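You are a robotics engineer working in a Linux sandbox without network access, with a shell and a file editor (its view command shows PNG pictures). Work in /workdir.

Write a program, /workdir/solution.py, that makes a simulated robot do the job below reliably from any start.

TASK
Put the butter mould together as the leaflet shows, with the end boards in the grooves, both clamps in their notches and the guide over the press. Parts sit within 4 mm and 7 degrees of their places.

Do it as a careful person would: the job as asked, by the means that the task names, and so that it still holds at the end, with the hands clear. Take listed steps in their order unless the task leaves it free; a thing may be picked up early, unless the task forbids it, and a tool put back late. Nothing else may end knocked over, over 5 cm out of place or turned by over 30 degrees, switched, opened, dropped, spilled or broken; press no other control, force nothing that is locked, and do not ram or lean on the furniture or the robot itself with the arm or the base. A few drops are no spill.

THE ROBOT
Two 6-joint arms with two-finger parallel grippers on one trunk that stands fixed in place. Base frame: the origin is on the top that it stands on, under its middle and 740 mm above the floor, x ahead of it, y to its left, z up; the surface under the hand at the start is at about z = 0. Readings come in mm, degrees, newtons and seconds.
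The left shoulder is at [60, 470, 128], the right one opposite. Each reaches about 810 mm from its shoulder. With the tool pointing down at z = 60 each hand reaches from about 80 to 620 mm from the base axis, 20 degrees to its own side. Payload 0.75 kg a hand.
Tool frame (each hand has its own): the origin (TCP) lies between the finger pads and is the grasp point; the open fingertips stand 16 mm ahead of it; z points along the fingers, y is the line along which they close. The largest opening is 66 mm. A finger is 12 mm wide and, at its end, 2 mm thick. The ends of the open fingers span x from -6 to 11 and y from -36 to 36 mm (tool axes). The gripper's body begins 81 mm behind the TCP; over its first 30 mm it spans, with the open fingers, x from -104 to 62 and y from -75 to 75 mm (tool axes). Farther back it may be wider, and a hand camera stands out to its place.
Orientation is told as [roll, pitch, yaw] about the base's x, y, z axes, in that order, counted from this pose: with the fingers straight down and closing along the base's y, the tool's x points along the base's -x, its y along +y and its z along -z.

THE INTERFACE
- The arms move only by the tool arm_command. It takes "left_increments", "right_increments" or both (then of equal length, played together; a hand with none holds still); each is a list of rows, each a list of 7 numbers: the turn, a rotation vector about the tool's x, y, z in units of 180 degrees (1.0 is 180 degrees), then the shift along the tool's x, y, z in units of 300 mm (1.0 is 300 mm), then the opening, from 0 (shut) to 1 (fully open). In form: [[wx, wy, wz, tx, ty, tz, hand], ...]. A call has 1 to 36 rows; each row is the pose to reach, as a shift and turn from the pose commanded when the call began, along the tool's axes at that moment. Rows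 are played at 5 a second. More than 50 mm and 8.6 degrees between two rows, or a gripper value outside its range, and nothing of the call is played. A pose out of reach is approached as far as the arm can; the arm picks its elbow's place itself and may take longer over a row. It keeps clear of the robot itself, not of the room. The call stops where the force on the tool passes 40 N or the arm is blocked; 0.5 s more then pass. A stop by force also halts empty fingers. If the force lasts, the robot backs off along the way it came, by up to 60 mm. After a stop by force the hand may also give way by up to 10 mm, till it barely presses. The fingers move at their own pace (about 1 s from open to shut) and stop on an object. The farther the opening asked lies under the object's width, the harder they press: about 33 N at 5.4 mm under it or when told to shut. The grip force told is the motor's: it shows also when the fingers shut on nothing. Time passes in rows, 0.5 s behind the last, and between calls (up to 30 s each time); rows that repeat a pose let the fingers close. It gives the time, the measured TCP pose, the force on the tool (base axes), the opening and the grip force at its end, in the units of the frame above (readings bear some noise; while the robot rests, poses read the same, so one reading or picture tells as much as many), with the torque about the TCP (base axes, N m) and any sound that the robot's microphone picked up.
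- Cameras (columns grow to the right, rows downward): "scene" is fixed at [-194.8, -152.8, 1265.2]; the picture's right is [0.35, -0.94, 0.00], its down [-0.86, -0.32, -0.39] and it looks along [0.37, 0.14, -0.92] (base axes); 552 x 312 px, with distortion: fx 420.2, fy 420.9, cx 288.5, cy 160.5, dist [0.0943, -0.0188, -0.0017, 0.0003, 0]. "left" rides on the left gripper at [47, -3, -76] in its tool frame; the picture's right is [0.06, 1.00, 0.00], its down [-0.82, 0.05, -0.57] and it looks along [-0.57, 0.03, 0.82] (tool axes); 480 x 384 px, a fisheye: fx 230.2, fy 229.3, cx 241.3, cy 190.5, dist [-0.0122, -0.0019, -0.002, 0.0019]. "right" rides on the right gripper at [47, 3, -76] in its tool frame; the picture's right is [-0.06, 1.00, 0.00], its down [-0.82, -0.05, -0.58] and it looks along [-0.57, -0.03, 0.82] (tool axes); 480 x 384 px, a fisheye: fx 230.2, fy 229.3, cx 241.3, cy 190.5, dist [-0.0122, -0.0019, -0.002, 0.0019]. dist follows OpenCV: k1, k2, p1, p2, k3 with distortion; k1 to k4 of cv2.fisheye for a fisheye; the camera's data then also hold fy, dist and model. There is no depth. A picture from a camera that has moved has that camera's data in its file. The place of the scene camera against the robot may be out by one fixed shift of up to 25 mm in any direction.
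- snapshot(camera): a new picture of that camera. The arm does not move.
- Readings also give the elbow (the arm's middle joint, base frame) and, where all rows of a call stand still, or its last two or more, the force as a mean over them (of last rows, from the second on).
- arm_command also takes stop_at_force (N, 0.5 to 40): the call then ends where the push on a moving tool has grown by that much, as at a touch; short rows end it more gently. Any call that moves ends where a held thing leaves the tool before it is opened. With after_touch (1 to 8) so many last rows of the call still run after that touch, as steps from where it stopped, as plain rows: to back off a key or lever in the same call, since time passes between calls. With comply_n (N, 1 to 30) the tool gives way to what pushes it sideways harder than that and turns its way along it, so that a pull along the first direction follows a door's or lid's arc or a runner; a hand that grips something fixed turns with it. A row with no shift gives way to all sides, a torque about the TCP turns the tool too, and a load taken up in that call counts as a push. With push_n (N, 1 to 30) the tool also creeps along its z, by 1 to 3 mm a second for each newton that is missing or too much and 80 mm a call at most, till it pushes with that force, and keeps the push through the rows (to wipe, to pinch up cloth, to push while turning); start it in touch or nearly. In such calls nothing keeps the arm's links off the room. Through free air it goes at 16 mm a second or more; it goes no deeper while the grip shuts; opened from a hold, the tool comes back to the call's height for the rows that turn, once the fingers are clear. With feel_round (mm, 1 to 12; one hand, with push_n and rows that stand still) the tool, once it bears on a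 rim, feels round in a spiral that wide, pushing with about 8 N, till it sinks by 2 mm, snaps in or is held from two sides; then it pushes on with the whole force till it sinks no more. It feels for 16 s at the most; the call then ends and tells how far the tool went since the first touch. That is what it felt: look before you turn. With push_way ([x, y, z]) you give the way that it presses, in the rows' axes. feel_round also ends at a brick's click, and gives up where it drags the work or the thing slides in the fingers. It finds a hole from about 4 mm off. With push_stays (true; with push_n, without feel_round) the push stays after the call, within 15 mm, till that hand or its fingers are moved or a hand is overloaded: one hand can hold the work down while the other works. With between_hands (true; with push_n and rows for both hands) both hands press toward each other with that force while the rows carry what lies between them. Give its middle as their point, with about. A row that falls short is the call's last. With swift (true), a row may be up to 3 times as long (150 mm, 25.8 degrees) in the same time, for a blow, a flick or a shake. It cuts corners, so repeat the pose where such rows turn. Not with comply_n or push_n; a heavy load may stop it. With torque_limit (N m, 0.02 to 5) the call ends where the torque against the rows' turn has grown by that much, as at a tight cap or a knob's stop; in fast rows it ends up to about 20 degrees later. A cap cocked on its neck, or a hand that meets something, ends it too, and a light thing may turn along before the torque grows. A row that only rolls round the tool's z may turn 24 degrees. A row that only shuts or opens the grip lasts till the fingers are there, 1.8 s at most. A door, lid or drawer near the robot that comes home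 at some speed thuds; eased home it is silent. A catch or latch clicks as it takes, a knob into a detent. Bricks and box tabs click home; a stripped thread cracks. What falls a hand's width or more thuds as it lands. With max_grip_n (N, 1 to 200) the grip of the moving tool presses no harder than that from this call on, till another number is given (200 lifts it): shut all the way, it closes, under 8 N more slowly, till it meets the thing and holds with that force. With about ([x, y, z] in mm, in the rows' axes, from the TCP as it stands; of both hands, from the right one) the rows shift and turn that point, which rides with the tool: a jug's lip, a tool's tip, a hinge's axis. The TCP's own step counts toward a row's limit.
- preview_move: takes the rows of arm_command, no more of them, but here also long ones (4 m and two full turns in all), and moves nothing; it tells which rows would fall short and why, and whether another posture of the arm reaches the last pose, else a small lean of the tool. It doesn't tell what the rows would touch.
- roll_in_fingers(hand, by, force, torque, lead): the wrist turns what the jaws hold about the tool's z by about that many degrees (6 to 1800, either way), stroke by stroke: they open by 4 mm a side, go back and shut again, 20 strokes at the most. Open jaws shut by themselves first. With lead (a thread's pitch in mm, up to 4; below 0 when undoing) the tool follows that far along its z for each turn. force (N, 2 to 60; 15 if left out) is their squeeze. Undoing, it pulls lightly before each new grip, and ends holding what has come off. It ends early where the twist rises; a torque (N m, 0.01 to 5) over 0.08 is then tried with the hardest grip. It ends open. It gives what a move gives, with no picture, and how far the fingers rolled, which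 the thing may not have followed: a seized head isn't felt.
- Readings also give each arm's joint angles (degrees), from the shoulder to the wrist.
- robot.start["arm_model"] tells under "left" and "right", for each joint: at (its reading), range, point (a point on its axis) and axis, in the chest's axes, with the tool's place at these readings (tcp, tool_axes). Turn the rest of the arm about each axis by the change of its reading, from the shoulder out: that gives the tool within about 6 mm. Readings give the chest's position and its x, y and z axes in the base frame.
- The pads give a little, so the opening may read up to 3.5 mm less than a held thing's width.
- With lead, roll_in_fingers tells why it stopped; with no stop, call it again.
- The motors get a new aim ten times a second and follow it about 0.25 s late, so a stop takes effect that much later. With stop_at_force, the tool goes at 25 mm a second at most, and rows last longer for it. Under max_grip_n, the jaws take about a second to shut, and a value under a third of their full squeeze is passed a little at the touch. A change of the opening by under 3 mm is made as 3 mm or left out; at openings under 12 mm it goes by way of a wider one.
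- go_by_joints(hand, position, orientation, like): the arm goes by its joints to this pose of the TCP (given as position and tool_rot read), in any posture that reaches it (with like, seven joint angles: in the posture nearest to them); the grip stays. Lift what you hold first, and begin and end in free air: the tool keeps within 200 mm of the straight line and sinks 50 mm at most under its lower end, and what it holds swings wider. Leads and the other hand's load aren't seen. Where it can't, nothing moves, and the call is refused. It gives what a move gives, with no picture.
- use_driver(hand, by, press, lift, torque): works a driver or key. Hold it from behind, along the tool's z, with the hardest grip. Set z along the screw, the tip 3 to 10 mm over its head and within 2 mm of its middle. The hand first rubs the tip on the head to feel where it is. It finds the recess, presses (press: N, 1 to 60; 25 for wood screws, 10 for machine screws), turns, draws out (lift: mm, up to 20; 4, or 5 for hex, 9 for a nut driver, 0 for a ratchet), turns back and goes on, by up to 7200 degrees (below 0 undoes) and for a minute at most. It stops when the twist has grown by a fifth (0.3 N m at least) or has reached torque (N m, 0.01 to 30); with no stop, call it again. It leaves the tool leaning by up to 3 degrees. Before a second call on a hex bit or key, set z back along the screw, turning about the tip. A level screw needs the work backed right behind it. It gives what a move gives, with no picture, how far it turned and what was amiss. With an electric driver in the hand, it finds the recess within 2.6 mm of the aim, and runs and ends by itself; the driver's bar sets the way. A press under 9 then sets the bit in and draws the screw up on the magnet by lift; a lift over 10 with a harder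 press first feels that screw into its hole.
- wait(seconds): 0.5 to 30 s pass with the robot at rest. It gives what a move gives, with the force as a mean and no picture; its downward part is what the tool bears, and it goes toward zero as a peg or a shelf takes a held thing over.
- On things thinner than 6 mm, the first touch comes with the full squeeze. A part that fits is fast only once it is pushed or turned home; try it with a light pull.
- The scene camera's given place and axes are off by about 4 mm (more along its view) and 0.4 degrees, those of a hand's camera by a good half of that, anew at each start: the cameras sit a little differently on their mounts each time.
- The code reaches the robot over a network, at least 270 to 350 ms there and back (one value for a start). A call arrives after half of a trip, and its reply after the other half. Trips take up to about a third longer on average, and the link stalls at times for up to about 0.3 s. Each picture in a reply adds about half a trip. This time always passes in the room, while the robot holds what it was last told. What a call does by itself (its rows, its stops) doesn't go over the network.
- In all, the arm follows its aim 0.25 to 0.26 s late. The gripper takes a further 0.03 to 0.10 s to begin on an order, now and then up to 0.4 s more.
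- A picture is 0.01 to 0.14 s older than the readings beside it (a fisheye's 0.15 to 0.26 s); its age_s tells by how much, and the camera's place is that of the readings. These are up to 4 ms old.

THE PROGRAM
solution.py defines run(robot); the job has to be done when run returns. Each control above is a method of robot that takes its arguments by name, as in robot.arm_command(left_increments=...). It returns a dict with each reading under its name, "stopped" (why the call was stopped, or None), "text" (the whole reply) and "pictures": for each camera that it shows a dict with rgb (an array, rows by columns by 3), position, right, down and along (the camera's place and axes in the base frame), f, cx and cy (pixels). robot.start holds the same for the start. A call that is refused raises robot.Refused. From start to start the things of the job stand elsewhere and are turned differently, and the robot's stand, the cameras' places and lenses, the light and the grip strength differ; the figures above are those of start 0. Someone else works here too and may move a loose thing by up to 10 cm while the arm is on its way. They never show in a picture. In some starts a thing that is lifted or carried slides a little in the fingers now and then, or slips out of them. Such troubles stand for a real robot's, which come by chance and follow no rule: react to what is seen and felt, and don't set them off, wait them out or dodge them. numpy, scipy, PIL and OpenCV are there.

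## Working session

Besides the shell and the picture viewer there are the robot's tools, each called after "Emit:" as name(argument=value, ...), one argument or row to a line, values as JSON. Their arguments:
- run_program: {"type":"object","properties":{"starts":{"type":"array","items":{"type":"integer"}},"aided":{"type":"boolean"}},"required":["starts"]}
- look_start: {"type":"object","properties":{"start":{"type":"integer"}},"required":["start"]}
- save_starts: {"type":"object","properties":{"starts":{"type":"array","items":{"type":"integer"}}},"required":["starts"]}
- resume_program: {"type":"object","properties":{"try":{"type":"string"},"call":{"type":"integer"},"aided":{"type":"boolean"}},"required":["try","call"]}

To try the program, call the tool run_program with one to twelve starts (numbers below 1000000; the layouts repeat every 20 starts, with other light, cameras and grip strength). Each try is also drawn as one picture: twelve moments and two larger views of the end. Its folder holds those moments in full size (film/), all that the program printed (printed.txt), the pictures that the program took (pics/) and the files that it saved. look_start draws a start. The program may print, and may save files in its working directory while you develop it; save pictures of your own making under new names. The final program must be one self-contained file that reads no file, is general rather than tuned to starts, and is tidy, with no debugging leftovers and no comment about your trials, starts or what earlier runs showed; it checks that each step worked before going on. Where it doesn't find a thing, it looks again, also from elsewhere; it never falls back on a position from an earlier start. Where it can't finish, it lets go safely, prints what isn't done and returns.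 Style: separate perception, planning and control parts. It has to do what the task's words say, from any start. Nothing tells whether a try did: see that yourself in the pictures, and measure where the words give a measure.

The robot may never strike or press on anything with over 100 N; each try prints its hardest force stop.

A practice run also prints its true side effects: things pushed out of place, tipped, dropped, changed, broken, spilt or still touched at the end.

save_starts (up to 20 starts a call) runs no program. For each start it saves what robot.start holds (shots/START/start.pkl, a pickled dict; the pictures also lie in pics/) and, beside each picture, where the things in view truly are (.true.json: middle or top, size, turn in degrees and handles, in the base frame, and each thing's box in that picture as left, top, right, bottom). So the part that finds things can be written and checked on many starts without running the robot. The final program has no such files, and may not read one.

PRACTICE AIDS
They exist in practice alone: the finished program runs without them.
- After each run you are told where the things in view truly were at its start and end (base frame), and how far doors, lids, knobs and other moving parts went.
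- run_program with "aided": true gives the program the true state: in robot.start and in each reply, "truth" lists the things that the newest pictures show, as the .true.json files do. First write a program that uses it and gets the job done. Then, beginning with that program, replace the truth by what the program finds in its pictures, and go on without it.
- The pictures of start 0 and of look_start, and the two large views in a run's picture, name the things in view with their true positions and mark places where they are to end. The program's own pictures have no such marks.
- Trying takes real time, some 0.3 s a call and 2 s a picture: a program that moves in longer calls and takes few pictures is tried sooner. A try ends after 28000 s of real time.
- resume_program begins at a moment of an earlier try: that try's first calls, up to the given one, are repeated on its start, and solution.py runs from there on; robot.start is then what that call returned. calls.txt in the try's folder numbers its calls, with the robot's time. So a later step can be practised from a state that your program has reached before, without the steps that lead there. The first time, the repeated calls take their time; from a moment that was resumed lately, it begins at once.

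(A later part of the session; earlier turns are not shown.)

```bash
cd /workdir && cat src/p0_head.py src/p1_geom.py src/p2_parts.py
```

```text
"""Assemble the butter mould: sides, end boards, clamps, press and guide, in the leaflet's order.

The program has four parts: geometry (frames, the arms, the shapes of the things), perception
(fitting those shapes to pictures), control (moving the soft arms exactly) and planning (the job).
Lengths are in mm, angles in degrees unless a name says otherwise, poses are 4 x 4 matrices.
"""
import itertools
import math
from dataclasses import dataclass

import cv2
import numpy as np
from scipy.linalg import block_diag
from scipy.spatial import ConvexHull
from scipy.spatial.transform import Rotation


# ======================================================================================
# Geometry: frames
# ======================================================================================

def turn(axis, degrees):
    """Pose that turns about 'x', 'y' or 'z'."""
    first, second = {"x": (1, 2), "y": (2, 0), "z": (0, 1)}[axis]
    result = np.eye(4)
    result[first, first] = result[second, second] = math.cos(math.radians(degrees))
    result[second, first] = math.sin(math.radians(degrees))
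    result[first, second] = -result[second, first]
    return result


def shift(x=0.0, y=0.0, z=0.0):
    return pose((x, y, z))


def pose(position=(0.0, 0.0, 0.0), rotation=None):
    result = np.eye(4)
    result[:3, 3] = position
    if rotation is not None:
        result[:3, :3] = rotation
    return result


def inverse(frame):
    return pose(-frame[:3, :3].T @ frame[:3, 3], frame[:3, :3].T)


def apply(frame, points):
    return np.asarray(points, float) @ frame[:3, :3].T + frame[:3, 3]


def unit(vectors):
    return vectors / (np.linalg.norm(vectors, axis=-1, keepdims=True) + 1e-12)


def wrap(degrees, period=360.0):
    return (degrees + period / 2) % period - period / 2


def heading(frame):
    """Direction of the frame's x axis seen from above."""
    return float(np.degrees(np.arctan2(frame[1, 0], frame[0, 0])))


def lean(frame):
    """Angle between the frame's z axis and the vertical."""
    return float(np.degrees(np.arccos(np.clip(frame[2, 2], -1.0, 1.0))))


def motion(twist):
    """Pose that shifts by twist[:3] and turns by the rotation vector twist[3:] (radians)."""
    return pose(twist[:3], cv2.Rodrigues(np.array(twist[3:], float))[0])


def nudged(frame, twist, pivot=None):
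    """The frame shifted by twist[:3] and turned by twist[3:] (radians) about a pivot."""
    pivot = frame[:3, 3] if pivot is None else pivot
    rotation = motion(twist)[:3, :3]
    return pose(pivot + twist[:3] + rotation @ (frame[:3, 3] - pivot), rotation @ frame[:3, :3])


def twist_between(start, end):
    """The twist that nudges start into end."""
    rotation = Rotation.from_matrix(end[:3, :3] @ start[:3, :3].T).as_rotvec()
    return np.concatenate([end[:3, 3] - start[:3, 3], rotation])


def between(start, end, count):
    """Evenly spaced poses after start, up to end."""
    twist = twist_between(start, end)
    return [nudged(start, twist * k / count) for k in range(1, count + 1)]


def distance(start, end):
    """(mm, degrees) between two poses."""
    twist = twist_between(start, end)
    return float(np.linalg.norm(twist[:3])), float(np.degrees(np.linalg.norm(twist[3:])))


def spread(mm, degrees):
    """Covariance of a twist from its standard deviations (one value or three for each half)."""
    return np.diag(np.concatenate([np.broadcast_to(mm, 3), np.radians(np.broadcast_to(degrees, 3))]) ** 2)


# ======================================================================================
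# Geometry: shapes made of convex pieces
# ======================================================================================

COLOURS = {"wood": (225, 180, 122), "pale": (225, 208, 160), "dark": (80, 45, 20),
           "groove": (95, 45, 16), "slot": (125, 88, 45), "print": (160, 104, 42),
           "rack": (170, 125, 70), "felt": (52, 84, 66), "table": (196, 182, 168)}
MATERIALS = list(COLOURS)


def box(x, y, z, material):
    return np.array([(a, b, c) for a in x for b in y for c in z], float), material


def prism(outline, axis, span, material):
    """A convex outline drawn out along an axis (0, 1 or 2)."""
    return np.array([np.insert(np.array(p, float), axis, s) for p in outline for s in span]), material


def round_piece(rings, material, facets=20):
    """A convex turned piece from (radius, height) pairs."""
    angles = np.arange(facets) * 2 * np.pi / facets
    return np.array([(r * np.cos(a), r * np.sin(a), z) for r, z in rings for a in angles]), material


def mirrored(pieces, axis):
    flip = np.where(np.arange(3) == axis, -1.0, 1.0)
    return pieces + [(corners * flip, material) for corners, material in pieces]


def placed(pieces, frame):
    return [(apply(frame, corners), material) for corners, material in pieces]


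class Shape:
    """A union of convex pieces, with points along every edge that may show in a picture."""

    def __init__(self, pieces, spacing=2.0):
        planes, edges = [], []
        for corners, _ in pieces:
            hull = ConvexHull(corners)
            planes.append(hull.equations[np.unique(hull.equations.round(4) + 0.0, axis=0, return_index=True)[1]])
            edges += self._edges(hull)
        counts = [len(p) for p in planes]
        self.planes = np.vstack(planes)
        self.first_plane = np.concatenate([[0], np.cumsum(counts)[:-1]])
        self.piece_of_plane = np.repeat(np.arange(len(pieces)), counts)
        self.material = np.array([MATERIALS.index(m) for _, m in pieces])
        self.corners = np.vstack([c for c, _ in pieces])
        self.low, self.high = self.corners.min(0), self.corners.max(0)
        self.middle = (self.low + self.high) / 2
        self._sample(edges, spacing)
        self.skin = self._skin(pieces)

    @staticmethod
    def _skin(pieces, spacing=8.0):
        """Points all over the pieces' faces, about one in each cube of that size, and their corners."""
        points = []
        for corners, _ in pieces:
            for triangle in corners[ConvexHull(corners).simplices]:
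                count = int(np.ptp(triangle, axis=0).max() / spacing * 1.5) + 1
                shares = [(i, j, count - i - j) for i in range(count + 1) for j in range(count + 1 - i)]
                points.append(np.array(shares) / count @ triangle)
        points = np.vstack(points)
        corners = np.vstack([c for c, _ in pieces])
        return np.vstack([points[np.unique(np.round(points / spacing), axis=0, return_index=True)[1]],
                          corners[ConvexHull(corners).vertices]])

    @staticmethod
    def _edges(hull):
        found = []
        for facet, neighbours in enumerate(hull.neighbors):
            for k, other in enumerate(neighbours):
                normals = hull.equations[[facet, other], :3]
                if other > facet and normals[0] @ normals[1] < 0.9999:
                    found.append((hull.points[np.delete(hull.simplices[facet], k)], normals))
        return found

    def _sample(self, edges, spacing):
        points, tangents, normals = [], [], []
        for (start, end), pair in edges:
            count = int(round(np.linalg.norm(end - start) / spacing))
            for fraction in (np.arange(count) + 0.5) / max(count, 1):
                points.append(start + fraction * (end - start))
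                tangents.append(unit(end - start))
                normals.append(pair)
        points, tangents, normals = np.array(points), np.array(tangents), np.array(normals)
        across = np.cross(tangents, normals[:, 0])
        angles = (np.arange(12) + 0.5) * np.pi / 6
        ring = np.array([self._material_at(points + 0.4 * (np.cos(a) * normals[:, 0] + np.sin(a) * across))
                         for a in angles]).T
        solid = (ring >= 0).sum(1)
        mixed = ring.max(1) != np.where(ring >= 0, ring, 99).min(1)
        curved = np.einsum("ij,ij->i", normals[:, 0], normals[:, 1]) > 0.85
        keep = np.flatnonzero((solid < 12) & ((solid != 6) | mixed | curved))
        keep = keep[np.random.default_rng(0).permutation(len(keep))]
        self.points, self.tangents, self.normals = points[keep], tangents[keep], normals[keep]
        self.curved = curved[keep]

    def _material_at(self, points):
        inside = np.maximum.reduceat(points @ self.planes[:, :3].T + self.planes[:, 3], self.first_plane, axis=1) < 0
        last = inside.shape[1] - 1 - inside[:, ::-1].argmax(1)
        return np.where(inside.any(1), self.material[last], -1)

    def gap(self, points, enough=30.0):
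        """The least distance of the points (own frame) from the shape, below zero inside it."""
        points = points[((points > self.low - enough) & (points < self.high + enough)).all(1)]
        if not len(points):
            return enough
        outside = self.planes[:, :3] @ points.T + self.planes[:, 3:]
        return min(float(np.maximum.reduceat(outside, self.first_plane).min()), enough)

    def cast(self, origin, rays):
        """For rays from a point (own frame): distance to the first hit, its normal and material."""
        depth = np.full(len(rays), np.inf)
        normal, material = np.zeros((len(rays), 3)), np.zeros(len(rays), int)
        bounds = (np.array([self.low, self.high])[:, None] - origin) / np.where(rays == 0, 1e-12, rays)
        near = np.flatnonzero(np.maximum(bounds.min(0).max(1), 0) <= bounds.max(0).min(1))
        if len(near):
            slope = (self.planes[:, :3] @ rays[near].T).astype(np.float32)
            slope[slope == 0] = 1e-12
            reach = -(self.planes[:, :3] @ origin + self.planes[:, 3]).astype(np.float32)[:, None] / slope
            entries = np.where(slope < 0, reach, -np.inf)
            enter = np.maximum.reduceat(entries, self.first_plane)
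            leave = np.minimum.reduceat(np.where(slope > 0, reach, np.inf), self.first_plane)
            enter[(enter > leave) | (enter < 0)] = np.inf
            piece = enter.argmin(0)
            plane = np.where(self.piece_of_plane[:, None] == piece, entries, -np.inf).argmax(0)
            depth[near], normal[near], material[near] = enter.min(0), self.planes[plane, :3], self.material[piece]
        return depth, normal, material

# ======================================================================================
# Geometry: the mould's parts (origin under the middle, x along the length) and the mat
# ======================================================================================

MAT_HALF, MAT_TOP = np.array([155.0, 270.0]), 11.0
BASE_TOP, SLOT_FLOOR, SLOT_Y = 24.0, 15.0, 42.0
SIDE_TOP, NOTCH_FLOOR, GROOVE_X, NOTCH_X = 74.0, 66.0, 60.0, 77.0
CLAMP_LEG, GUIDE_LEG = 20.0, 12.0
FOOT = 1.5                                         # bevelled lower edges show this much higher

SIDE_RACKS = [shift(-55, 165, MAT_TOP) @ turn("z", 180), shift(-55, 240, MAT_TOP)]
END_RACKS = [shift(-100, -170, MAT_TOP), shift(-100, -235, MAT_TOP)]


def mat_pieces():
    x, y = MAT_HALF
    pieces = [box((-x, x), (-y, y), (0, MAT_TOP - 1), "rack"),
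              box((0.5 - x, x - 0.5), (0.5 - y, y - 0.5), (MAT_TOP - 1, MAT_TOP), "felt")]
    for rack in SIDE_RACKS:
        pieces += placed(mirrored([box((-50, 50), (7.5, 15.5), (0, 12), "rack")], 1), rack)
    for rack in END_RACKS:
        pieces += placed(mirrored([box((-25, 25), (5.5, 13.5), (0, 12), "rack")], 1), rack)
    return pieces


def base_pieces():
    end, inner, outer, upper = 90.8, SLOT_Y - 8.2, SLOT_Y + 8.2, (SLOT_FLOOR, BASE_TOP)
    pieces = [box((-108, 108), (-68, 68), (FOOT, SLOT_FLOOR), "wood"), box((-end, end), (-inner, inner), upper, "wood")]
    pieces += mirrored([box((-end, end), (outer, 68), upper, "wood"),
                        box((-end, end), (inner, outer), (SLOT_FLOOR - 1, SLOT_FLOOR + 0.02), "slot")], 1)
    pieces += mirrored([box((end, 108), (-68, 68), upper, "wood")], 0)
    petal = [prism([(4, 0), (13, 3.4), (21.5, 0), (13, -3.4)], 2, (BASE_TOP - 1, BASE_TOP + 0.02), "print")]
    for angle in range(0, 360, 45):
        pieces += placed(petal, turn("z", angle))
    return pieces


def side_pieces():
    """The grooves are in the face toward +y."""
    thick, high = (-7, 7), (FOOT, SIDE_TOP)
    groove, notch = (GROOVE_X - 5.5, GROOVE_X + 5.5), (NOTCH_X - 7.5, NOTCH_X + 7.5)
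    half = [box(groove, (-7, 2.5), high, "wood"), box(groove, (2, 2.52), (FOOT + 0.02, SIDE_TOP - 0.02), "groove"),
            box((groove[1], notch[0]), thick, high, "wood"), box(notch, thick, (FOOT, NOTCH_FLOOR), "wood"),
            box((notch[1], 90), thick, high, "wood")]
    return [box((-groove[0], groove[0]), thick, high, "wood")] + mirrored(half, 0)


def end_pieces():
    return [box((-39, 39), (-5, 5), (FOOT, 65), "pale")]


def clamp_pieces():
    leg = prism([(49.5, CLAMP_LEG), (63, CLAMP_LEG), (63, 0), (52.5, 0), (49.5, 5)], 1, (-7, 7), "dark")
    return [box((-63, 63), (-7, 7), (CLAMP_LEG, 38), "dark")] + mirrored([leg], 0)


def press_pieces():
    return [box((-54, 54), (-34, 34), (FOOT, 12), "wood"), round_piece([(14, 12), (9.5, 22)], "wood"),
            round_piece([(9.5, 22), (9.5, 68)], "wood"),
            round_piece([(9.5, 66), (14, 72), (14, 94), (9, 99), (3, 100)], "wood")]


def guide_pieces():
    high, c, s = (GUIDE_LEG, 28), math.cos(math.radians(15)), math.sin(math.radians(15))
    sector = [prism([(15.5, 0), (24, 0), (24 * c, 24 * s), (15.5 * c, 15.5 * s)], 2, high, "pale")]
    ring = [piece for angle in range(0, 360, 15) for piece in placed(sector, turn("z", angle))]
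    leg = prism([(50, GUIDE_LEG), (62, GUIDE_LEG), (62, 0), (53, 0), (50, 4)], 1, (-11, 11), "pale")
    return ring + mirrored([box((20, 62), (-11, 11), high, "pale"), leg], 0)


SHAPES = {"mat": Shape(mat_pieces(), 4.0), "base": Shape(base_pieces()), "side": Shape(side_pieces()),
          "end": Shape(end_pieces()), "clamp": Shape(clamp_pieces()), "press": Shape(press_pieces()),
          "guide": Shape(guide_pieces())}
NAMES = ["mat", "base", "side 1", "side 2", "end 1", "end 2", "clamp 1", "clamp 2", "press", "guide"]


def kind_of(name):
    return name.split()[0]


# ======================================================================================
# Geometry: the arms (six joints, from the shoulder to the wrist) and their grippers
# ======================================================================================

SIDES = {"left": -1.0, "right": 1.0}
DOWN = turn("y", 180)                              # the tool's pose at zero roll, pitch and yaw
ELBOW_OFFSET, UPPER_ARM, FOREARM, HAND = 59.5, 300.0, 300.0, 199.8
FULL_OPENING, FINGERTIP = 66.0, 16.0


def shoulder(side):
    return np.array([60.0, -470.0 * SIDES[side], 128.0])


def tool_pose(side, joints):
    sign, q = SIDES[side], joints
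    return (pose(shoulder(side)) @ turn("z", sign * q[0]) @ turn("y", q[1]) @ shift(ELBOW_OFFSET, 0, UPPER_ARM)
            @ turn("y", q[2]) @ shift(z=FOREARM) @ turn("z", sign * q[3]) @ turn("y", q[4])
            @ turn("z", sign * q[5]) @ shift(z=HAND))


def joint_angles(side, tool):
    """The joints for a tool pose, elbow up; out of reach they give the stretched arm."""
    sign, upper = SIDES[side], math.hypot(ELBOW_OFFSET, UPPER_ARM)
    wrist = tool[:3, 3] - HAND * tool[:3, 2] - shoulder(side)
    swing = math.degrees(math.atan2(wrist[1], wrist[0]))
    bend = math.acos(max(-1.0, min(1.0, (wrist @ wrist - upper ** 2 - FOREARM ** 2) / (2 * upper * FOREARM))))
    offset = math.atan2(ELBOW_OFFSET, UPPER_ARM)
    raised = (math.atan2(math.hypot(wrist[0], wrist[1]), wrist[2]) - offset
              - math.atan2(FOREARM * math.sin(bend), upper + FOREARM * math.cos(bend)))
    rest = (turn("z", swing) @ turn("y", math.degrees(raised + bend + offset)))[:3, :3].T @ tool[:3, :3]
    return np.degrees([sign * math.radians(swing), raised, bend + offset, sign * math.atan2(rest[1, 2], rest[0, 2]),
                       math.acos(max(-1.0, min(1.0, rest[2, 2]))), sign * math.atan2(rest[2, 1], -rest[2, 0])])


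def slack(joints):
    """How far the joints are from the limits that the program keeps to; below zero beyond them."""
    low, high = np.array([-40, -80, 20, -130, 12, -170]), np.array([110, 68, 150, 130, 123, 170])
    return float(min((joints - low).min(), (high - joints).min()))


FINGER_PIECES = [(np.array([(x, y, FINGERTIP) for x in (-6, 7) for y in (0, 2)]
                           + [(x, y, -46) for x in (-27, 27) for y in (5, 20)], float), "dark"),
                 box((-27, 28), (5, 24), (-81, -46), "dark")]
FINGER = Shape(FINGER_PIECES, 20.0)
PALM = Shape([box((-64, 64), (-77, 77), (-150, -81), "dark"), box((-120, -64), (-30, 30), (-150, -81), "dark")], 50.0)


def finger_points(opening, points=FINGER.skin):
    """Points of both fingers in the tool's frame."""
    one = points + (0, opening / 2, 0)
    return one, one * (1, -1, 1)
```

```bash
cd /workdir && cat src/p3_fit.py src/p4_belief.py
```

```text
# ======================================================================================
# Perception: cameras and the fit of shapes to the edges in a picture
# ======================================================================================

GAMMA = 2.2


def tones(rgb):
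    """Log brightness and two log colour ratios: their steps don't depend on the light."""
    log = np.log(np.maximum(np.asarray(rgb, np.float32), 0) + 8.0)
    return np.stack([log @ np.float32([0.35, 0.5, 0.15]), log[..., 0] - log[..., 1], log[..., 1] - log[..., 2]], -1)


class Camera:
    """A picture with its lens and the pose that it is believed to have been taken from."""

    def __init__(self, name, picture):
        self.name = name
        self.light = cv2.GaussianBlur((np.asarray(picture["rgb"], np.float32) / 255) ** GAMMA, (0, 0), 0.6)
        self.rgb = 255 * self.light ** (1 / GAMMA)
        self.focal = np.array([picture["f"], picture.get("fy", picture["f"])], float)
        self.centre = np.array([picture["cx"], picture["cy"]], float)
        self.lens = np.array(picture.get("dist", np.zeros(5)), float)
        self.fisheye = picture.get("model") == "fisheye"
        axes = np.array([picture["right"], picture["down"], picture["along"]], float).T
        self.told = pose(picture["position"], Rotation.from_matrix(axes).as_matrix())
        self.frame = self.told.copy()
        self.usable = np.ones(self.rgb.shape[:2], np.uint8)
        self.usable[:2], self.usable[-2:], self.usable[:, :2], self.usable[:, -2:] = 0, 0, 0, 0
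        if self.fisheye:
            rows, columns = np.indices(self.usable.shape)
            self.usable[(np.hypot(columns - self.centre[0], rows - self.centre[1]) > 1.05 * self.focal[0])
                        | (rows > self.centre[1] + 0.6 * self.focal[1])] = 0

    def hide(self, points, margin):
        """Leave out what a convex thing covers, and some pixels round it."""
        hull = cv2.convexHull(np.rint(self.project(points)).astype(np.int32))
        cv2.fillConvexPoly(self.usable, hull, 0)
        cv2.polylines(self.usable, [hull], True, 0, 2 * margin)

    def rays(self, pixels):
        """Directions in the room that pixels look along."""
        angles = np.linspace(0.0, 1.45 if self.fisheye else 0.9, 60)
        fan = apply(self.frame, 100 * np.stack([np.sin(angles), 0 * angles, np.cos(angles)], 1))
        offsets = (pixels - self.centre) / self.focal
        angle = np.interp(np.linalg.norm(offsets, axis=1), (self.project(fan)[:, 0] - self.centre[0]) / self.focal[0], angles)
        return np.hstack([unit(offsets) * np.sin(angle)[:, None], np.cos(angle)[:, None]]) @ self.frame[:3, :3].T

    def project(self, points):
        local = apply(inverse(self.frame), points)
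        k = self.lens
        if self.fisheye:
            radius = np.hypot(local[..., 0], local[..., 1]) + 1e-9
            angle = np.minimum(np.arctan2(radius, local[..., 2]), 1.6)
            bent = angle * np.polyval([k[3], k[2], k[1], k[0], 1.0], angle ** 2)
            return self.centre + self.focal * local[..., :2] * (bent / radius)[..., None]
        x, y = np.moveaxis(np.clip(local[..., :2] / np.maximum(local[..., 2:], 1.0), -1.5, 1.5), -1, 0)
        square = x * x + y * y
        gain = np.polyval([k[4], k[1], k[0], 1.0], square)
        return self.centre + self.focal * np.stack([x * gain + 2 * k[2] * x * y + k[3] * (square + 2 * x * x),
                                                    y * gain + k[2] * (square + 2 * y * y) + 2 * k[3] * x * y], -1)

    def sample(self, pixels, image=None):
        """The amount of light (or an image's values) at pixels (rows by columns by 2)."""
        return cv2.remap(self.light if image is None else image, pixels.astype(np.float32), None,
                         cv2.INTER_LINEAR if image is None else cv2.INTER_NEAREST)


class Body:
    """One of the things, somewhere in the room."""

    def __init__(self, name, frame):
        self.name, self.kind, self.frame = name, kind_of(name), frame
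        self.shape = SHAPES[self.kind]

    @property
    def middle(self):
        return apply(self.frame, self.shape.middle)


def cast(bodies, origin, rays):
    """Distance, colour and material of what each ray meets first; the table lies behind it all."""
    depth = np.where(rays[:, 2] < -1e-6, -(origin[2] + 1.0) / np.minimum(rays[:, 2], -1e-6), 1e5)
    upward, material = np.ones(len(rays)), np.full(len(rays), MATERIALS.index("table"))
    for body in bodies:
        rotation = body.frame[:3, :3]
        hit, normal, stuff = body.shape.cast(apply(inverse(body.frame), origin), rays @ rotation)
        nearer = hit < depth
        depth[nearer], upward[nearer], material[nearer] = hit[nearer], normal[nearer] @ rotation[2], stuff[nearer]
    colour = np.array(list(COLOURS.values()), float)[material] * (0.74 + 0.26 * upward)[:, None]
    return depth, colour, material


class Outline:
    """The edge points of one body that should show in a picture, and the edges found beside them."""

    STEP = 0.5                                     # pixels between the samples across an edge
    STRAY = 0.06                                   # weight of "this edge doesn't show"
    CHANCE = np.array([0.30, 0.09, 0.13])          # how far a tone step may differ from the model's

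    def __init__(self, camera, body, scene, limit=420):
        self.body = body
        self._visible(camera, body, scene, limit)
        self.count = len(self.points)

    def _visible(self, camera, body, scene, limit):
        shape, eye = body.shape, camera.frame[:3, 3]
        facing = np.einsum("ijk,ik->ij", shape.normals, apply(inverse(body.frame), eye) - shape.points) > 0
        index = np.flatnonzero(facing.any(1))
        points = apply(body.frame, shape.points[index])
        pixels = camera.project(points)
        keep = camera.sample(pixels[None], camera.usable)[0] > 0
        keep &= ~(shape.curved[index] & facing[index].all(1))
        index, points = index[keep][:2 * limit], points[keep][:2 * limit]
        ranges = np.linalg.norm(points - eye, axis=1)
        keep = cast(scene, eye, unit(points - eye))[0] > ranges - 0.6
        index, points, ranges = index[keep][:limit], points[keep][:limit], ranges[keep][:limit]
        tangents = shape.tangents[index] @ body.frame[:3, :3].T
        sideways = np.cross(unit(points - eye), tangents)
        pixel = unit(sideways) * (ranges / camera.focal[0])[:, None]
        offsets = np.array([-1.8, -0.1, 0.1, 1.8])[:, None, None]
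        colour = cast(scene, eye, unit(points + offsets * pixel - eye).reshape(-1, 3))[1]
        tone = tones(colour).reshape(4, -1, 3)
        own, whole = tone[2] - tone[1], tone[3] - tone[0]
        size = np.linalg.norm(whole / self.CHANCE, axis=1)
        keep = (size > 0.7) & (np.linalg.norm(sideways, axis=1) > 0.25)
        keep &= np.einsum("ij,ij->i", own, whole / self.CHANCE ** 2) > 0.5 * size ** 2
        self.points, self.step = points[keep], whole[keep]
        self.pixels = camera.project(self.points)
        self.along = unit(camera.project(self.points + 0.1 * tangents[keep]) - self.pixels)
        self.across = self.along[:, ::-1] * [1.0, -1.0]
        side = camera.project(self.points + pixel[keep]) - self.pixels
        self.across *= np.sign(np.einsum("ij,ij->i", self.across, side))[:, None]
        moved = camera.project(self.points + 0.1 * np.eye(3)[:, None]) - self.pixels
        self.gain = np.einsum("kij,ij->ik", moved, self.across) / 0.1

    def search(self, camera, reach):
        """Offsets and weights of the best edges across each point."""
        pad = 4
        half = int(reach / self.STEP) + pad
        offsets = np.arange(-half, half + 1) * self.STEP
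        line = self.pixels[:, None] + offsets[None, :, None] * self.across[:, None]
        profile = np.mean([camera.sample(line + k * self.along[:, None]) for k in (-1.2, 0.0, 1.2)], axis=0)
        slope = np.linalg.norm(profile[:, 2:] - profile[:, :-2], axis=2)
        before, here, after = slope[:, pad - 2:-pad], slope[:, pad - 1:-pad + 1], slope[:, pad:-pad + 2]
        tone = tones(255 * profile ** (1 / GAMMA))
        seen = tone[:, 2 * pad:] - tone[:, :-2 * pad]
        model = self.step[:, None]
        scale = np.clip((seen * model / self.CHANCE ** 2).sum(2) / ((model / self.CHANCE) ** 2).sum(2), 0.45, 1.5)
        misfit = (((seen - scale[..., None] * model) / self.CHANCE) ** 2).sum(2)
        size = ((seen / self.CHANCE) ** 2).sum(2)
        weight = np.exp(-0.5 * misfit / (1.0 + 0.08 * size)) * size / (size + 0.35) * here / (here + 0.03 * profile[:, pad:-pad].mean(2) + 0.002)
        weight *= (here >= before) & (here > after) & (camera.sample(line[:, pad:-pad], camera.usable) > 0)
        exact = offsets[pad:-pad] + self.STEP * 0.5 * (after - before) / np.maximum(2 * here - before - after, 1e-6)
        best = np.argsort(-weight, axis=1)[:, :max(3, int(reach / 3))]
        self.weights = np.take_along_axis(weight, best, 1)
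        self.offsets = np.where(self.weights > 0, np.take_along_axis(exact, best, 1), 0.0)

    def jacobian(self, pivot):
        """Pixels across each edge for a twist of the body about a pivot."""
        return np.hstack([self.gain, np.cross(self.points - pivot, self.gain)])

    def match(self, width=1.0):
        """How well each point lies on an edge of the right kind, from 0 to 1."""
        near = self.weights * np.exp(-0.5 * (self.offsets / width) ** 2)
        return np.minimum(near.max(1) / 0.3, 1.0)


class Fit:
    """Moves a camera and some bodies, within their joint covariance, till their edges fit the picture.

    The state is the camera's twist about a pivot, then each body's twist about its middle. Held bodies
    ride with the camera. Afterwards quality tells for each body what share of its edge points was
    found, and shown how many of them there are.
    """

    POINTS_PER_READING = 12.0                      # neighbouring edge points share their errors

    def __init__(self, camera, pivot, bodies, prior, scene, held=()):
        self.camera, self.pivot, self.bodies, self.scene, self.held = camera, pivot, bodies, scene, held
        self.information, self.covariance, self.state = np.linalg.inv(prior), prior, np.zeros(len(prior))
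        self.starts = [camera.frame] + [body.frame for body in bodies]
        self.grips = [inverse(camera.frame) @ body.frame for body in held]
        self.random = np.random.default_rng(1)
        if self._linearise():
            swing = np.sqrt(np.einsum("ij,jk,ik->i", self.jacobian, prior, self.jacobian))
            self._run(float(np.clip(3.0 * np.percentile(swing, 85), 3.0, 60.0)))
        else:
            self._seek(3.0)
        self.shown = {o.body.name: o.count for o in self.outlines}
        self.quality = {o.body.name: float(o.match().mean()) if o.count else 0.0 for o in self.outlines}

    def _run(self, reach):
        reaches = [reach / 2.3 ** k for k in range(4) if reach / 2.3 ** k > 4.0] + [3.0, 3.0]
        for reach in reaches:
            self._seek(reach)
            step = self._search(reach) if reach > 4 else np.zeros(len(self.state))
            self._set(self.state + self._refine(step, (1.5, 1.0, 0.7) if reach > 4 else (1.0, 0.7, 0.5, 0.5)))
            if not self._linearise():
                break
        self._seek(3.0)

    def _set(self, state):
        self.state = state
        self.camera.frame = nudged(self.starts[0], state[:6], self.pivot)
        carried = self.camera.frame @ inverse(self.starts[0])
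        for body, grip in zip(self.held, self.grips):
            body.frame = self.camera.frame @ grip
        for k, body in enumerate(self.bodies, 1):
            body.frame = nudged(self.starts[k], state[6 * k:6 * k + 6], apply(self.starts[k], body.shape.middle))
            if body in self.held:
                body.frame = carried @ body.frame

    def _linearise(self):
        self.outlines = [Outline(self.camera, body, self.scene) for body in self.bodies]
        blocks = []
        for k, outline in enumerate(self.outlines, 1):
            block = np.zeros((outline.count, len(self.state)))
            if outline.count:
                block[:, 6 * k:6 * k + 6] = outline.jacobian(outline.body.middle)
                if outline.body not in self.held:
                    block[:, :6] = -outline.jacobian(self.pivot + self.state[:3])
            blocks.append(block)
        self.jacobian = np.vstack(blocks)
        return len(self.jacobian) >= 12

    def _seek(self, reach):
        seen = [outline for outline in self.outlines if outline.count]
        for outline in seen:
            outline.search(self.camera, reach)
        if seen:
            self.offsets, self.weights = np.vstack([o.offsets for o in seen]), np.vstack([o.weights for o in seen])

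    def _near(self, step, width):
        misses = self.offsets - (self.jacobian @ step)[:, None]
        return misses, self.weights * np.exp(-0.5 * (misses / width) ** 2)

    def _score(self, step, width):
        state = self.state + step
        found = np.log1p(self._near(step, width)[1].max(1) / Outline.STRAY).sum()
        return found / self.POINTS_PER_READING - 0.5 * state @ self.information @ state

    def _refine(self, step, widths):
        for width in widths:
            misses, near = self._near(step, width)
            share = near / (near.sum(1, keepdims=True) + Outline.STRAY)
            gain = 1.0 / (self.POINTS_PER_READING * (0.45 * width) ** 2)
            normal = gain * (self.jacobian.T * share.sum(1)) @ self.jacobian + self.information
            pull = gain * self.jacobian.T @ (share * misses).sum(1) - self.information @ (self.state + step)
            step = step + np.linalg.solve(normal, pull)
        self.covariance = np.linalg.inv(normal)
        return step

    def _search(self, reach, draws=500, tries=6):
        """The best of many random steps, each drawn onto the nearest edges."""
        rows = self.random.permutation(len(self.jacobian))[:400]
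        width = max(1.5, reach / 8)
        grid = np.arange(-int(reach) - 3, int(reach) + 4)
        near = self.weights[rows, :, None] * np.exp(-0.5 * ((self.offsets[rows, :, None] - grid) / width) ** 2)
        table = np.log1p(near.max(1) / Outline.STRAY)
        table[:, [0, -1]] = 0.0
        limited = np.linalg.inv(self.information + self.jacobian.T @ self.jacobian / len(self.jacobian) * 4 / reach ** 2)
        root = np.linalg.cholesky(limited)
        steps = np.zeros((1, len(self.state)))
        for size in (1.0, 0.5, 0.25):
            parents = steps[np.arange(draws) % len(steps)]
            steps = np.vstack([steps, parents + size * self.random.standard_normal(parents.shape) @ root.T])
            columns = np.clip(np.rint(steps @ self.jacobian[rows].T).astype(int) - grid[0], 0, len(grid) - 1)
            steps = steps[np.argsort(-table[np.arange(len(rows)), columns].sum(1))[:25]]
        starts = [np.zeros(len(self.state))] + list(steps[::4][:tries])
        ends = [self._refine(step, (1.5 * width, width, width, 1.5, 1.0)) for step in starts]
        return max(ends, key=lambda step: self._score(step, 1.0))



# ======================================================================================
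# Perception: what is believed about the things and about the errors of the arms and cameras
# ======================================================================================

class FixedMount:
    """The scene camera: its true pose is the told one, nudged by an unknown twist."""

    def __init__(self):
        self.doubt, self.errors = spread(11.0, 0.4), np.zeros(6)

    def camera(self, told, errors):
        return nudged(told, errors)

    def pivot(self, told):
        return told[:3, 3] + self.errors[:3]


class HandMount:
    """An arm with its camera: how their true poses follow from the joint readings.

    The errors are the joints' offsets and three twists: of the shoulder, of the camera on the hand,
    and a small remainder at the tool, which holds only near the posture where it was seen.
    """

    SHOULDER, CAMERA, REMAINDER = slice(6, 12), slice(12, 18), slice(18, 24)
    REMAINDER_DOUBT = spread(0.6, 0.15)

    def __init__(self, side, tool_to_camera):
        self.side, self.tool_to_camera, self.errors = side, tool_to_camera, np.zeros(24)
        self.doubt = block_diag(np.diag(np.radians([1.3, 1.0, 1.0, 2.8, 2.2, 3.8]) ** 2),
                                spread(3.0, 0.35), spread(1.8, 0.25), self.REMAINDER_DOUBT)

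    def _shoulder(self, errors):
        return nudged(np.eye(4), errors[self.SHOULDER], shoulder(self.side))

    def tool(self, joints, errors=None):
        errors = self.errors if errors is None else errors
        return (self._shoulder(errors) @ tool_pose(self.side, joints + np.degrees(errors[:6]))
                @ motion(errors[self.REMAINDER]))

    def joints(self, tool):
        """The readings at which the tool truly has this pose."""
        ideal = inverse(self._shoulder(self.errors)) @ tool @ inverse(motion(self.errors[self.REMAINDER]))
        return joint_angles(self.side, ideal) - np.degrees(self.errors[:6])

    def lens(self, errors=None):
        """The camera's pose in the tool's frame."""
        return self.tool_to_camera @ motion((self.errors if errors is None else errors)[self.CAMERA])

    def joints_of(self, told):
        return joint_angles(self.side, told @ inverse(self.tool_to_camera))

    def camera(self, told, errors):
        return self.tool(self.joints_of(told), errors) @ self.lens(errors)

    def pivot(self, told):
        return self.tool(self.joints_of(told))[:3, 3]


class Belief:
    """Places of the things and errors of the mounts, under one covariance (a Kalman filter)."""

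    def __init__(self, mounts):
        self.mounts, self.bodies = mounts, {}
        self.held = {}                             # for a hand: (name, pose in its camera's frame)
        blocks = {**{name: mount.doubt for name, mount in mounts.items()}, **{name: np.eye(6) for name in NAMES}}
        self.doubt = block_diag(*blocks.values())
        ends = np.cumsum([len(block) for block in blocks.values()])
        self.rows = {name: np.arange(end - len(block), end) for (name, block), end in zip(blocks.items(), ends)}

    def __getitem__(self, name):
        return self.bodies[name]

    def others(self, *names):
        return [body for name, body in self.bodies.items() if name not in names]

    def save(self):
        return ({name: body.frame for name, body in self.bodies.items()},
                {name: mount.errors for name, mount in self.mounts.items()}, dict(self.held), self.doubt.copy())

    def restore(self, saved):
        frames, errors, held, doubt = saved
        self.held = dict(held)
        self.bodies, self.doubt = {name: Body(name, frame) for name, frame in frames.items()}, doubt.copy()
        for name, mount in self.mounts.items():
            mount.errors = errors[name]

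    def put(self, name, frame, doubt):
        """Begin anew with a thing's place."""
        rows = self.rows[name]
        self.bodies[name] = Body(name, frame)
        self.doubt[rows], self.doubt[:, rows] = 0.0, 0.0
        self.doubt[np.ix_(rows, rows)] = doubt

    def loosen(self, names, doubt):
        """Allow that these things have moved together, by a twist about the first one's middle."""
        link = np.zeros((len(self.doubt), 6))
        for name in names:
            link[self.rows[name]] = np.eye(6)
            link[self.rows[name][:3], 3:] = np.cross(np.eye(3), self[name].middle - self[names[0]].middle).T
        self.doubt += link @ doubt @ link.T

    def fade(self, side, kept):
        """Keep only a share of what is known about an arm's local remainder."""
        mount, scale = self.mounts[side], np.ones(len(self.doubt))
        rows = self.rows[side][mount.REMAINDER]
        scale[rows] = kept
        mount.errors = mount.errors * scale[self.rows[side]]
        self.doubt *= np.outer(scale, scale)
        self.doubt[np.ix_(rows, rows)] += (1 - kept ** 2) * mount.REMAINDER_DOUBT

    def unsettle(self, side, doubt):
        """Allow that an arm is farther from its believed pose than was thought."""
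        rows = self.rows[side][self.mounts[side].REMAINDER]
        self.doubt[np.ix_(rows, rows)] += doubt

    def aim(self, camera):
        """Give the camera, and what its hand holds, the believed pose."""
        mount = self.mounts[camera.name]
        camera.frame = mount.camera(camera.told, mount.errors)
        if camera.name in self.held:
            name, grip = self.held[camera.name]
            self[name].frame = camera.frame @ grip

    def observe(self, camera, names):
        """Take in what a picture's edges tell about these things and the camera. Returns the fit."""
        mount, bodies = self.mounts[camera.name], [self[name] for name in names]
        self.aim(camera)
        start, pivot = camera.frame, mount.pivot(camera.told)
        link = np.zeros((6 + 6 * len(names), len(self.doubt)))
        for row, step in zip(self.rows[camera.name], 1e-4 * np.eye(len(mount.errors))):
            change = mount.camera(camera.told, mount.errors + step) @ inverse(start)
            link[:6, row] = 1e4 * np.concatenate([apply(change, pivot) - pivot, twist_between(np.eye(4), change)[3:]])
        for k, name in enumerate(names, 1):
            link[6 * k:6 * k + 6, self.rows[name]] = np.eye(6)
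        prior = link @ self.doubt @ link.T + block_diag(*[spread(0.02, 0.005)] * (1 + len(names)))
        held = [self[self.held[camera.name][0]]] if camera.name in self.held else []
        fit = Fit(camera, pivot, bodies, prior, self.others(), held)
        for body in held:
            self.held[camera.name] = (body.name, inverse(camera.frame) @ body.frame)
        gain = self.doubt @ link.T @ np.linalg.inv(prior)
        self.doubt -= gain @ (prior - fit.covariance) @ gain.T
        self.doubt = (self.doubt + self.doubt.T) / 2
        change = gain @ fit.state
        for body in self.others(*names):
            body.frame = nudged(body.frame, change[self.rows[body.name]], body.middle)
        for name, each in self.mounts.items():
            each.errors = each.errors + change[self.rows[name]]
        self._absorb(mount, camera, link[:6, self.rows[camera.name]], pivot)
        return fit

    @staticmethod
    def _absorb(mount, camera, link, pivot):
        """Large changes aren't quite linear: adjust the errors till they give the fitted camera pose."""
        for _ in range(2):
            rest = camera.frame @ inverse(mount.camera(camera.told, mount.errors))
            twist = np.concatenate([apply(rest, pivot) - pivot, twist_between(np.eye(4), rest)[3:]])
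            mount.errors = mount.errors + mount.doubt @ link.T @ np.linalg.solve(link @ mount.doubt @ link.T, twist)
```

```bash
cd /workdir && cat src/p5_eyes.py src/p6_arm.py
```

```text
# ======================================================================================
# Perception: finding the things by their colours and keeping track of them
# ======================================================================================

WORK_AREA = np.array([(70.0, -470.0), (600.0, 470.0)])
ON_ITS_SIDE = turn("x", 90)


def resting_poses(kind):
    """The ways a thing may stand or lie on z = 0, each with the turn after which it looks the same."""
    shape = SHAPES[kind]
    poses = [(np.eye(4), 360 if kind == "side" else 180)]
    if kind == "clamp":
        poses.append((shift(0, shape.middle[2], shape.high[1]) @ ON_ITS_SIDE, 360))
    return poses


def colour_evidence(camera, bodies, material):
    """For every pixel: how much likelier it shows this material than what is expected there (-1 to 1)."""
    step = 2 if camera.fisheye else 1
    seen = tones(camera.rgb[::step, ::step])
    pixels = step * np.indices(seen.shape[:2])[::-1].reshape(2, -1).T
    rays, eye = camera.rays(pixels), camera.frame[:3, 3]
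    depth, _, expected = cast(bodies, eye, rays)
    spots = (eye + depth[:, None] * rays)[:, :2]
    usable = camera.usable[::step, ::step].ravel() > 0
    inside = usable & ((spots > WORK_AREA[0]) & (spots < WORK_AREA[1])).all(1)
    if inside.sum() < 200:
        return np.zeros(camera.usable.shape, np.float32)
    palette, flat = tones(list(COLOURS.values())), seen.reshape(-1, 3)
    errors = (flat - palette[expected])[inside]
    flat = flat - np.median(errors[errors[:, 0] >= np.median(errors[:, 0])], axis=0)

    def misfit(tone):
        allowed = [0.38, 0.03, 0.045] + [0.0, 0.25, 0.25] * np.abs(tone - palette[MATERIALS.index("table")])
        return np.minimum((((flat - tone + [0.2, 0.0, 0.0]) / allowed) ** 2).sum(1), 10.0)

    evidence = np.clip((misfit(palette[expected]) - misfit(palette[MATERIALS.index(material)])) / 5, -1, 1) * usable
    evidence = cv2.GaussianBlur(evidence.reshape(seen.shape[:2]).astype(np.float32), (0, 0), 0.8)
    return cv2.resize(evidence, camera.usable.shape[::-1], interpolation=cv2.INTER_LINEAR)


def likely_places(camera, bodies, kind, area, count=4):
    """The places where most of a thing's colour shows, as (share from -1 to 1, frame), the best first."""
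    shape = SHAPES[kind]
    evidence = colour_evidence(camera, bodies, "felt" if kind == "mat" else MATERIALS[shape.material[0]])
    step = 12.0 if kind == "mat" else 6.0
    spots = np.stack(np.meshgrid(*(np.arange(low, high, step) for low, high in area.T), [0.0]), -1).reshape(-1, 3)
    for mat in (body for body in bodies if body.kind == "mat"):
        spots[:, 2] = MAT_TOP * (np.abs(apply(inverse(mat.frame), spots)[:, :2]) < MAT_HALF).all(1)
    if kind != "mat":
        near = cv2.dilate(evidence, np.ones((9, 9), np.uint8) if not camera.fisheye else np.ones((31, 31), np.uint8))
        spots = spots[camera.sample(camera.project(spots + (0, 0, shape.middle[2] / 2))[None], near)[0] > 0.3]
    if not len(spots):
        return []
    skin = shape.skin[np.random.default_rng(0).permutation(len(shape.skin))[:150 if kind == "mat" else 70]]
    frames, scores = [], []
    for rest, period in resting_poses(kind):
        for yaw in range(-24, 25, 3) if kind == "mat" else range(0, period, 10):
            frames.append(turn("z", yaw) @ rest)
            scores.append(camera.sample(camera.project(spots[:, None] + apply(frames[-1], skin)), evidence).mean(1))
    scores, places = np.array(scores), []
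    for flat in np.argsort(-scores, axis=None)[:600]:
        turned, spot = np.unravel_index(flat, scores.shape)
        frame = pose(spots[spot]) @ frames[turned]
        own = apply(frame, skin)
        if any(np.linalg.norm(own.mean(0) - apply(other, skin).mean(0)) < 20 and abs(lean(frame) - lean(other)) < 45
               and abs(wrap(heading(frame) - heading(other), 360 if lean(frame) > 45 or kind == "side" else 180)) < 25
               for _, other in places):
            continue
        if all(body.shape.gap(apply(inverse(body.frame), own)) > -5 for body in bodies if body.kind != "mat"):
            places.append((float(scores[turned, spot]), frame))
            if len(places) == count:
                break
    return places


class Eyes:
    """Takes pictures and keeps the belief in step with them."""

    MATCHED = 0.55                                 # the share of edge points that confirms a place
    ENOUGH = 25                                    # so many edge points must show to judge by

    def __init__(self, robot, belief):
        self.robot, self.belief = robot, belief
        self.firm = set()                          # things confirmed by a hand's camera
        self.last_told = {}

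    def picture(self, name, opening=None):
        camera = Camera(name, self.robot.snapshot(camera=name)["pictures"][name])
        if name in SIDES:
            self.prepare(camera, opening)
        self.belief.aim(camera)
        return camera

    def prepare(self, camera, opening):
        """Leave out the hand's own fingers, and allow for the way it has come since its last picture."""
        mount = self.belief.mounts[camera.name]
        camera.frame = mount.lens()
        for corners, _ in FINGER_PIECES:
            lines = np.linspace(corners[:, None], corners[None], 7).reshape(-1, 3)
            for points in finger_points(opening, lines):
                camera.hide(points, 6)
        mm, degrees = distance(self.last_told.get(camera.name, camera.told), camera.told)
        self.belief.fade(camera.name, 0.93 * math.exp(-mm / 150 - degrees / 60))
        self.last_told[camera.name] = camera.told

    def find_mat(self, camera):
        """Find the mat, with the boards in its racks, in a picture of the scene."""
        belief, saved = self.belief, self.belief.save()
        for _, frame in likely_places(camera, [], "mat", np.array([(180.0, -160.0), (470.0, 160.0)]), 3):
            belief.put("mat", frame, spread(0.1, 0.02))
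            for kind, racks in (("side", SIDE_RACKS), ("end", END_RACKS)):
                for number, rack in enumerate(racks, 1):
                    belief.put(f"{kind} {number}", frame @ rack, spread((1.0, 0.4, 0.2), (0.2, 0.05, 0.3)))
            belief.loosen(list(belief.bodies), spread((16.0, 16.0, 0.1), (0.02, 0.02, 2.0)))
            if belief.observe(camera, list(belief.bodies)).quality["mat"] > 0.4:
                self.firm = set(belief.bodies)
                return True
            belief.restore(saved)
        return False

    def find(self, camera, name, around=None, radius=130.0):
        """Search a picture for a thing, everywhere or round a point. If it isn't found nothing changes."""
        belief, saved, best, kind = self.belief, self.belief.save(), (0.0, None), kind_of(name)
        area = WORK_AREA if around is None else np.clip(around[:2] + [[-radius], [radius]], *WORK_AREA)
        belief.aim(camera)
        for share, frame in likely_places(camera, belief.others(name), kind, area):
            if share < 0.12:
                break
            belief.put(name, frame, self.doubt_at_rest(kind, frame, 5.0, 5.0))
            fit = belief.observe(camera, [name])
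            merit = fit.quality[name] ** 2 * (share + 0.3)
            if fit.quality[name] > self.MATCHED and fit.shown[name] >= self.ENOUGH and merit > best[0]:
                best = (merit, belief.save())
            belief.restore(saved)
        if best[1] is None:
            return False
        belief.restore(best[1])
        belief.loosen([name], self.doubt_at_rest(kind, belief[name].frame, 2.0, 2.0))
        self.firm.discard(name)
        return True

    def doubt_at_rest(self, kind, frame, mm, degrees):
        """A thing on a level surface can only slide and turn; across the mat's edge it may also lean."""
        feet = apply(inverse(self.belief["mat"].frame) @ frame, SHAPES[kind].corners)[:, :2]
        beyond = (np.abs(feet) - MAT_HALF).max(1)
        if beyond.min() < 8 and beyond.max() > -8:
            return spread((mm, mm, 0.7 * mm), (0.8 * degrees, 0.8 * degrees, degrees))
        return spread((mm, mm, 0.4), (0.15, 0.15, degrees))

    def track(self, camera):
        """Update the belief from a hand's picture.

        Returns, for each thing that should show well in it, whether it is where it is believed to be.
        """
        belief = self.belief
        belief.aim(camera)
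        held = belief.held.get(camera.name, [None])[0]
        for body in belief.others("mat"):
            belief.loosen([body.name], spread(0.1, 0.06))
        if held:
            axes = np.kron(np.eye(2), (camera.frame @ inverse(belief.mounts[camera.name].lens()))[:3, :3])
            roll = 1.2 if kind_of(held) in ("press", "guide") else 0.25
            belief.put(held, belief[held].frame, axes @ spread((1.5, 1.0, 1.5), (roll, 1.5, 1.2)) @ axes.T)
        shown = {body.name: Outline(camera, body, belief.others(), 60).count for body in belief.others()}
        names = [name for name, count in shown.items() if count >= 6]
        anchors = [name for name in names if name in self.firm and name != held]
        verdict = self._anchor(camera, anchors) if anchors else {}
        if anchors and not any(verdict.values()):
            return verdict
        for name in sorted(names, key=shown.get, reverse=True):
            if not verdict.get(name):
                verdict.update(self._follow(camera, name, name == held))
        belief.aim(camera)
        return verdict

    def _anchor(self, camera, names):
        """Fix the camera by the things that are known well, leaving out those that don't match."""
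        belief, saved = self.belief, self.belief.save()
        for widened in (False, True):
            if widened:
                belief.unsettle(camera.name, spread(6.0, 2.5))
            fit = belief.observe(camera, names)
            good = [name for name in names if fit.quality[name] > self.MATCHED]
            if sum(fit.shown[name] for name in good) > max(40, 0.25 * sum(fit.shown.values())):
                break
            belief.restore(saved)
        else:
            return {name: False for name in names if fit.shown[name] >= self.ENOUGH}
        return {name: name in good for name in names if name in good or fit.shown[name] >= self.ENOUGH}

    def _follow(self, camera, name, held):
        """Fit one thing, if need be allowing that it has been shifted a little."""
        belief, saved = self.belief, self.belief.save()
        for widened in (False, True) if held or name not in self.firm else (True,):
            if widened:
                belief.loosen([name], spread(3.0, 4.0) if held else self.doubt_at_rest(kind_of(name), belief[name].frame, 5.0, 4.0))
            fit = belief.observe(camera, [name])
            if fit.quality[name] > self.MATCHED + 0.1 * widened and fit.shown[name] >= self.ENOUGH:
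                if fit.shown[name] > 2 * self.ENOUGH:
                    self.firm.add(name)
                return {name: True}
            belief.restore(saved)
        return {name: False} if fit.shown[name] >= self.ENOUGH else {}


# ======================================================================================
# Control: moving a soft arm
# ======================================================================================

class Trouble(Exception):
    """A step didn't work out; what is said tells why."""


def read_pose(reply, side):
    rotation = Rotation.from_euler("xyz", reply[side + "_tool_rot"], degrees=True).as_matrix()
    return pose(reply[side + "_position"], rotation) @ DOWN


class Arm:
    """Moves one arm to true poses.

    A joint stops short of its command by its friction, so the command leads in the way the joint is
    going. What is still missing after a move through free air is added to the next commands.
    """

    FRICTION = np.array([0.18, 0.75, 0.2, 0.1, 0.15, 0.18])
    SMALLEST = np.array([0.07, 0.3, 0.12, 0.12, 0.12, 0.12])

    def __init__(self, robot, side, mount):
        self.robot, self.side, self.mount = robot, side, mount
        self.opening, self.lead, self.sag = FULL_OPENING, np.zeros(6), np.zeros(6)
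        self._read(robot.start)
        self.command = tool_pose(side, self.joints)

    @property
    def tool(self):
        return self.mount.tool(self.joints)

    def _read(self, reply):
        self.joints = joint_angles(self.side, read_pose(reply, self.side))
        self.width = reply[self.side + "_grip_width"]

    def _play(self, poses, **options):
        """Command the poses, one a row. If the robot ends the call early, its command is where it stands."""
        for first in range(0, len(poses), 36):
            steps = [inverse(self.command) @ each for each in poses[first:first + 36]]
            rows = [[*Rotation.from_matrix(step[:3, :3]).as_rotvec() / np.pi, *step[:3, 3] / 300,
                     self.opening / FULL_OPENING] for step in steps]
            reply = self.robot.arm_command(**{self.side + "_increments": np.array(rows).tolist()}, **options)
            self._read(reply)
            self.command = poses[first:first + 36][-1]
            if reply["stopped"] or "out of reach" in reply["text"]:
                self.command, self.lead = tool_pose(self.side, self.joints - self.sag), np.zeros(6)
                raise Trouble(f"the {self.side} arm was stopped: {reply['stopped'] or 'out of reach'}")

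    def follow(self, path, touching=False):
        """Pass through joint positions, a row for each."""
        poses, previous = [], self.joints
        moving = np.abs(np.array(path) - self.joints).max(0) > self.SMALLEST
        for joints in path:
            change = np.where(moving, joints - previous, 0.0)
            self.lead = np.clip(self.lead + change / 0.08, -1.0, 1.0)
            if touching:
                self.lead[1] = 1.0
            last, goal = poses[-1] if poses else self.command, tool_pose(self.side, joints + self.lead * self.FRICTION - self.sag)
            mm, degrees = distance(last, goal)
            poses += between(last, goal, int(max(mm / 48, degrees / 8.3)) + 1)
            previous = joints
        far = np.abs(path[-1] - self.joints).max() > 3.0
        self._play(poses + poses[-1:])
        if not touching:
            self.sag = np.clip(self.sag + (0.8 if far else 0.5) * (self.joints - path[-1]), -3.0, 3.0)

    def line(self, start, goal, step):
        """Joint positions along a straight way between two tool poses."""
        mm, degrees = distance(start, goal)
        return [self.mount.joints(each) for each in between(start, goal, int(max(mm / step, 5 * degrees / step)) + 1)]

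    def move(self, goal, step=8.0, touching=False):
        """Go straight to a tool pose, at so many mm a row."""
        path = self.line(self.tool, goal, step)
        if min(map(slack, path)) < min(-4.0, slack(self.joints) - 0.5):
            raise Trouble(f"the {self.side} arm can't reach there")
        self.follow(path, touching)

    def raised(self, tool, height):
        """The tool pose that much higher, drawn in toward the shoulder as far as the arm needs."""
        inward = unit((shoulder(self.side) - tool[:3, 3]) * (1, 1, 0))
        for way in range(0, 200, 4):
            higher = pose(way * inward + (0, 0, height)) @ tool
            joints = self.mount.joints(higher)
            if joints[2] > 26 and joints[4] < 121:
                break
        return higher

    def travel(self, goal, cruise, step=40.0):
        """Go to a tool pose by way of a height: up, across by the joints, and down."""
        ends = []
        for tool in (self.tool, goal):
            rise = max(cruise - tool[2, 3], 0.0)
            ends.append([self.mount.joints(self.raised(tool, rise * k / 6) if k and rise else tool) for k in range(7)])
        corners = np.array([self.joints] + ends[0][1:] + ends[1][::-1])
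        speeds = np.array([9.0, 9.0, 9.0, 6.0, 6.0, 5.2])
        length = np.concatenate([[0.0], np.cumsum(np.linalg.norm(np.diff(corners, axis=0) * speeds, axis=1) + 1e-6)])
        count = int(length[-1] / step) + 3
        pace = np.minimum(np.minimum(np.arange(count) + 1.0, count - np.arange(count)), 3.0)
        way = np.cumsum(pace) / pace.sum() * length[-1]
        self.follow(list(np.array([np.interp(way, length, column) for column in corners.T]).T))

    def relax(self):
        """Stop pressing on whatever the tool touches."""
        self.lead = np.zeros(6)
        goal = tool_pose(self.side, self.joints - self.sag)
        self._play(between(self.command, goal, int(distance(self.command, goal)[0] / 10) + 1))

    def set_opening(self, opening):
        """Open or shut the fingers, and wait till they are there."""
        rows = 2 + int(abs(opening - self.width) / 13)
        self.opening = opening
        self._play([self.command] * rows)
```

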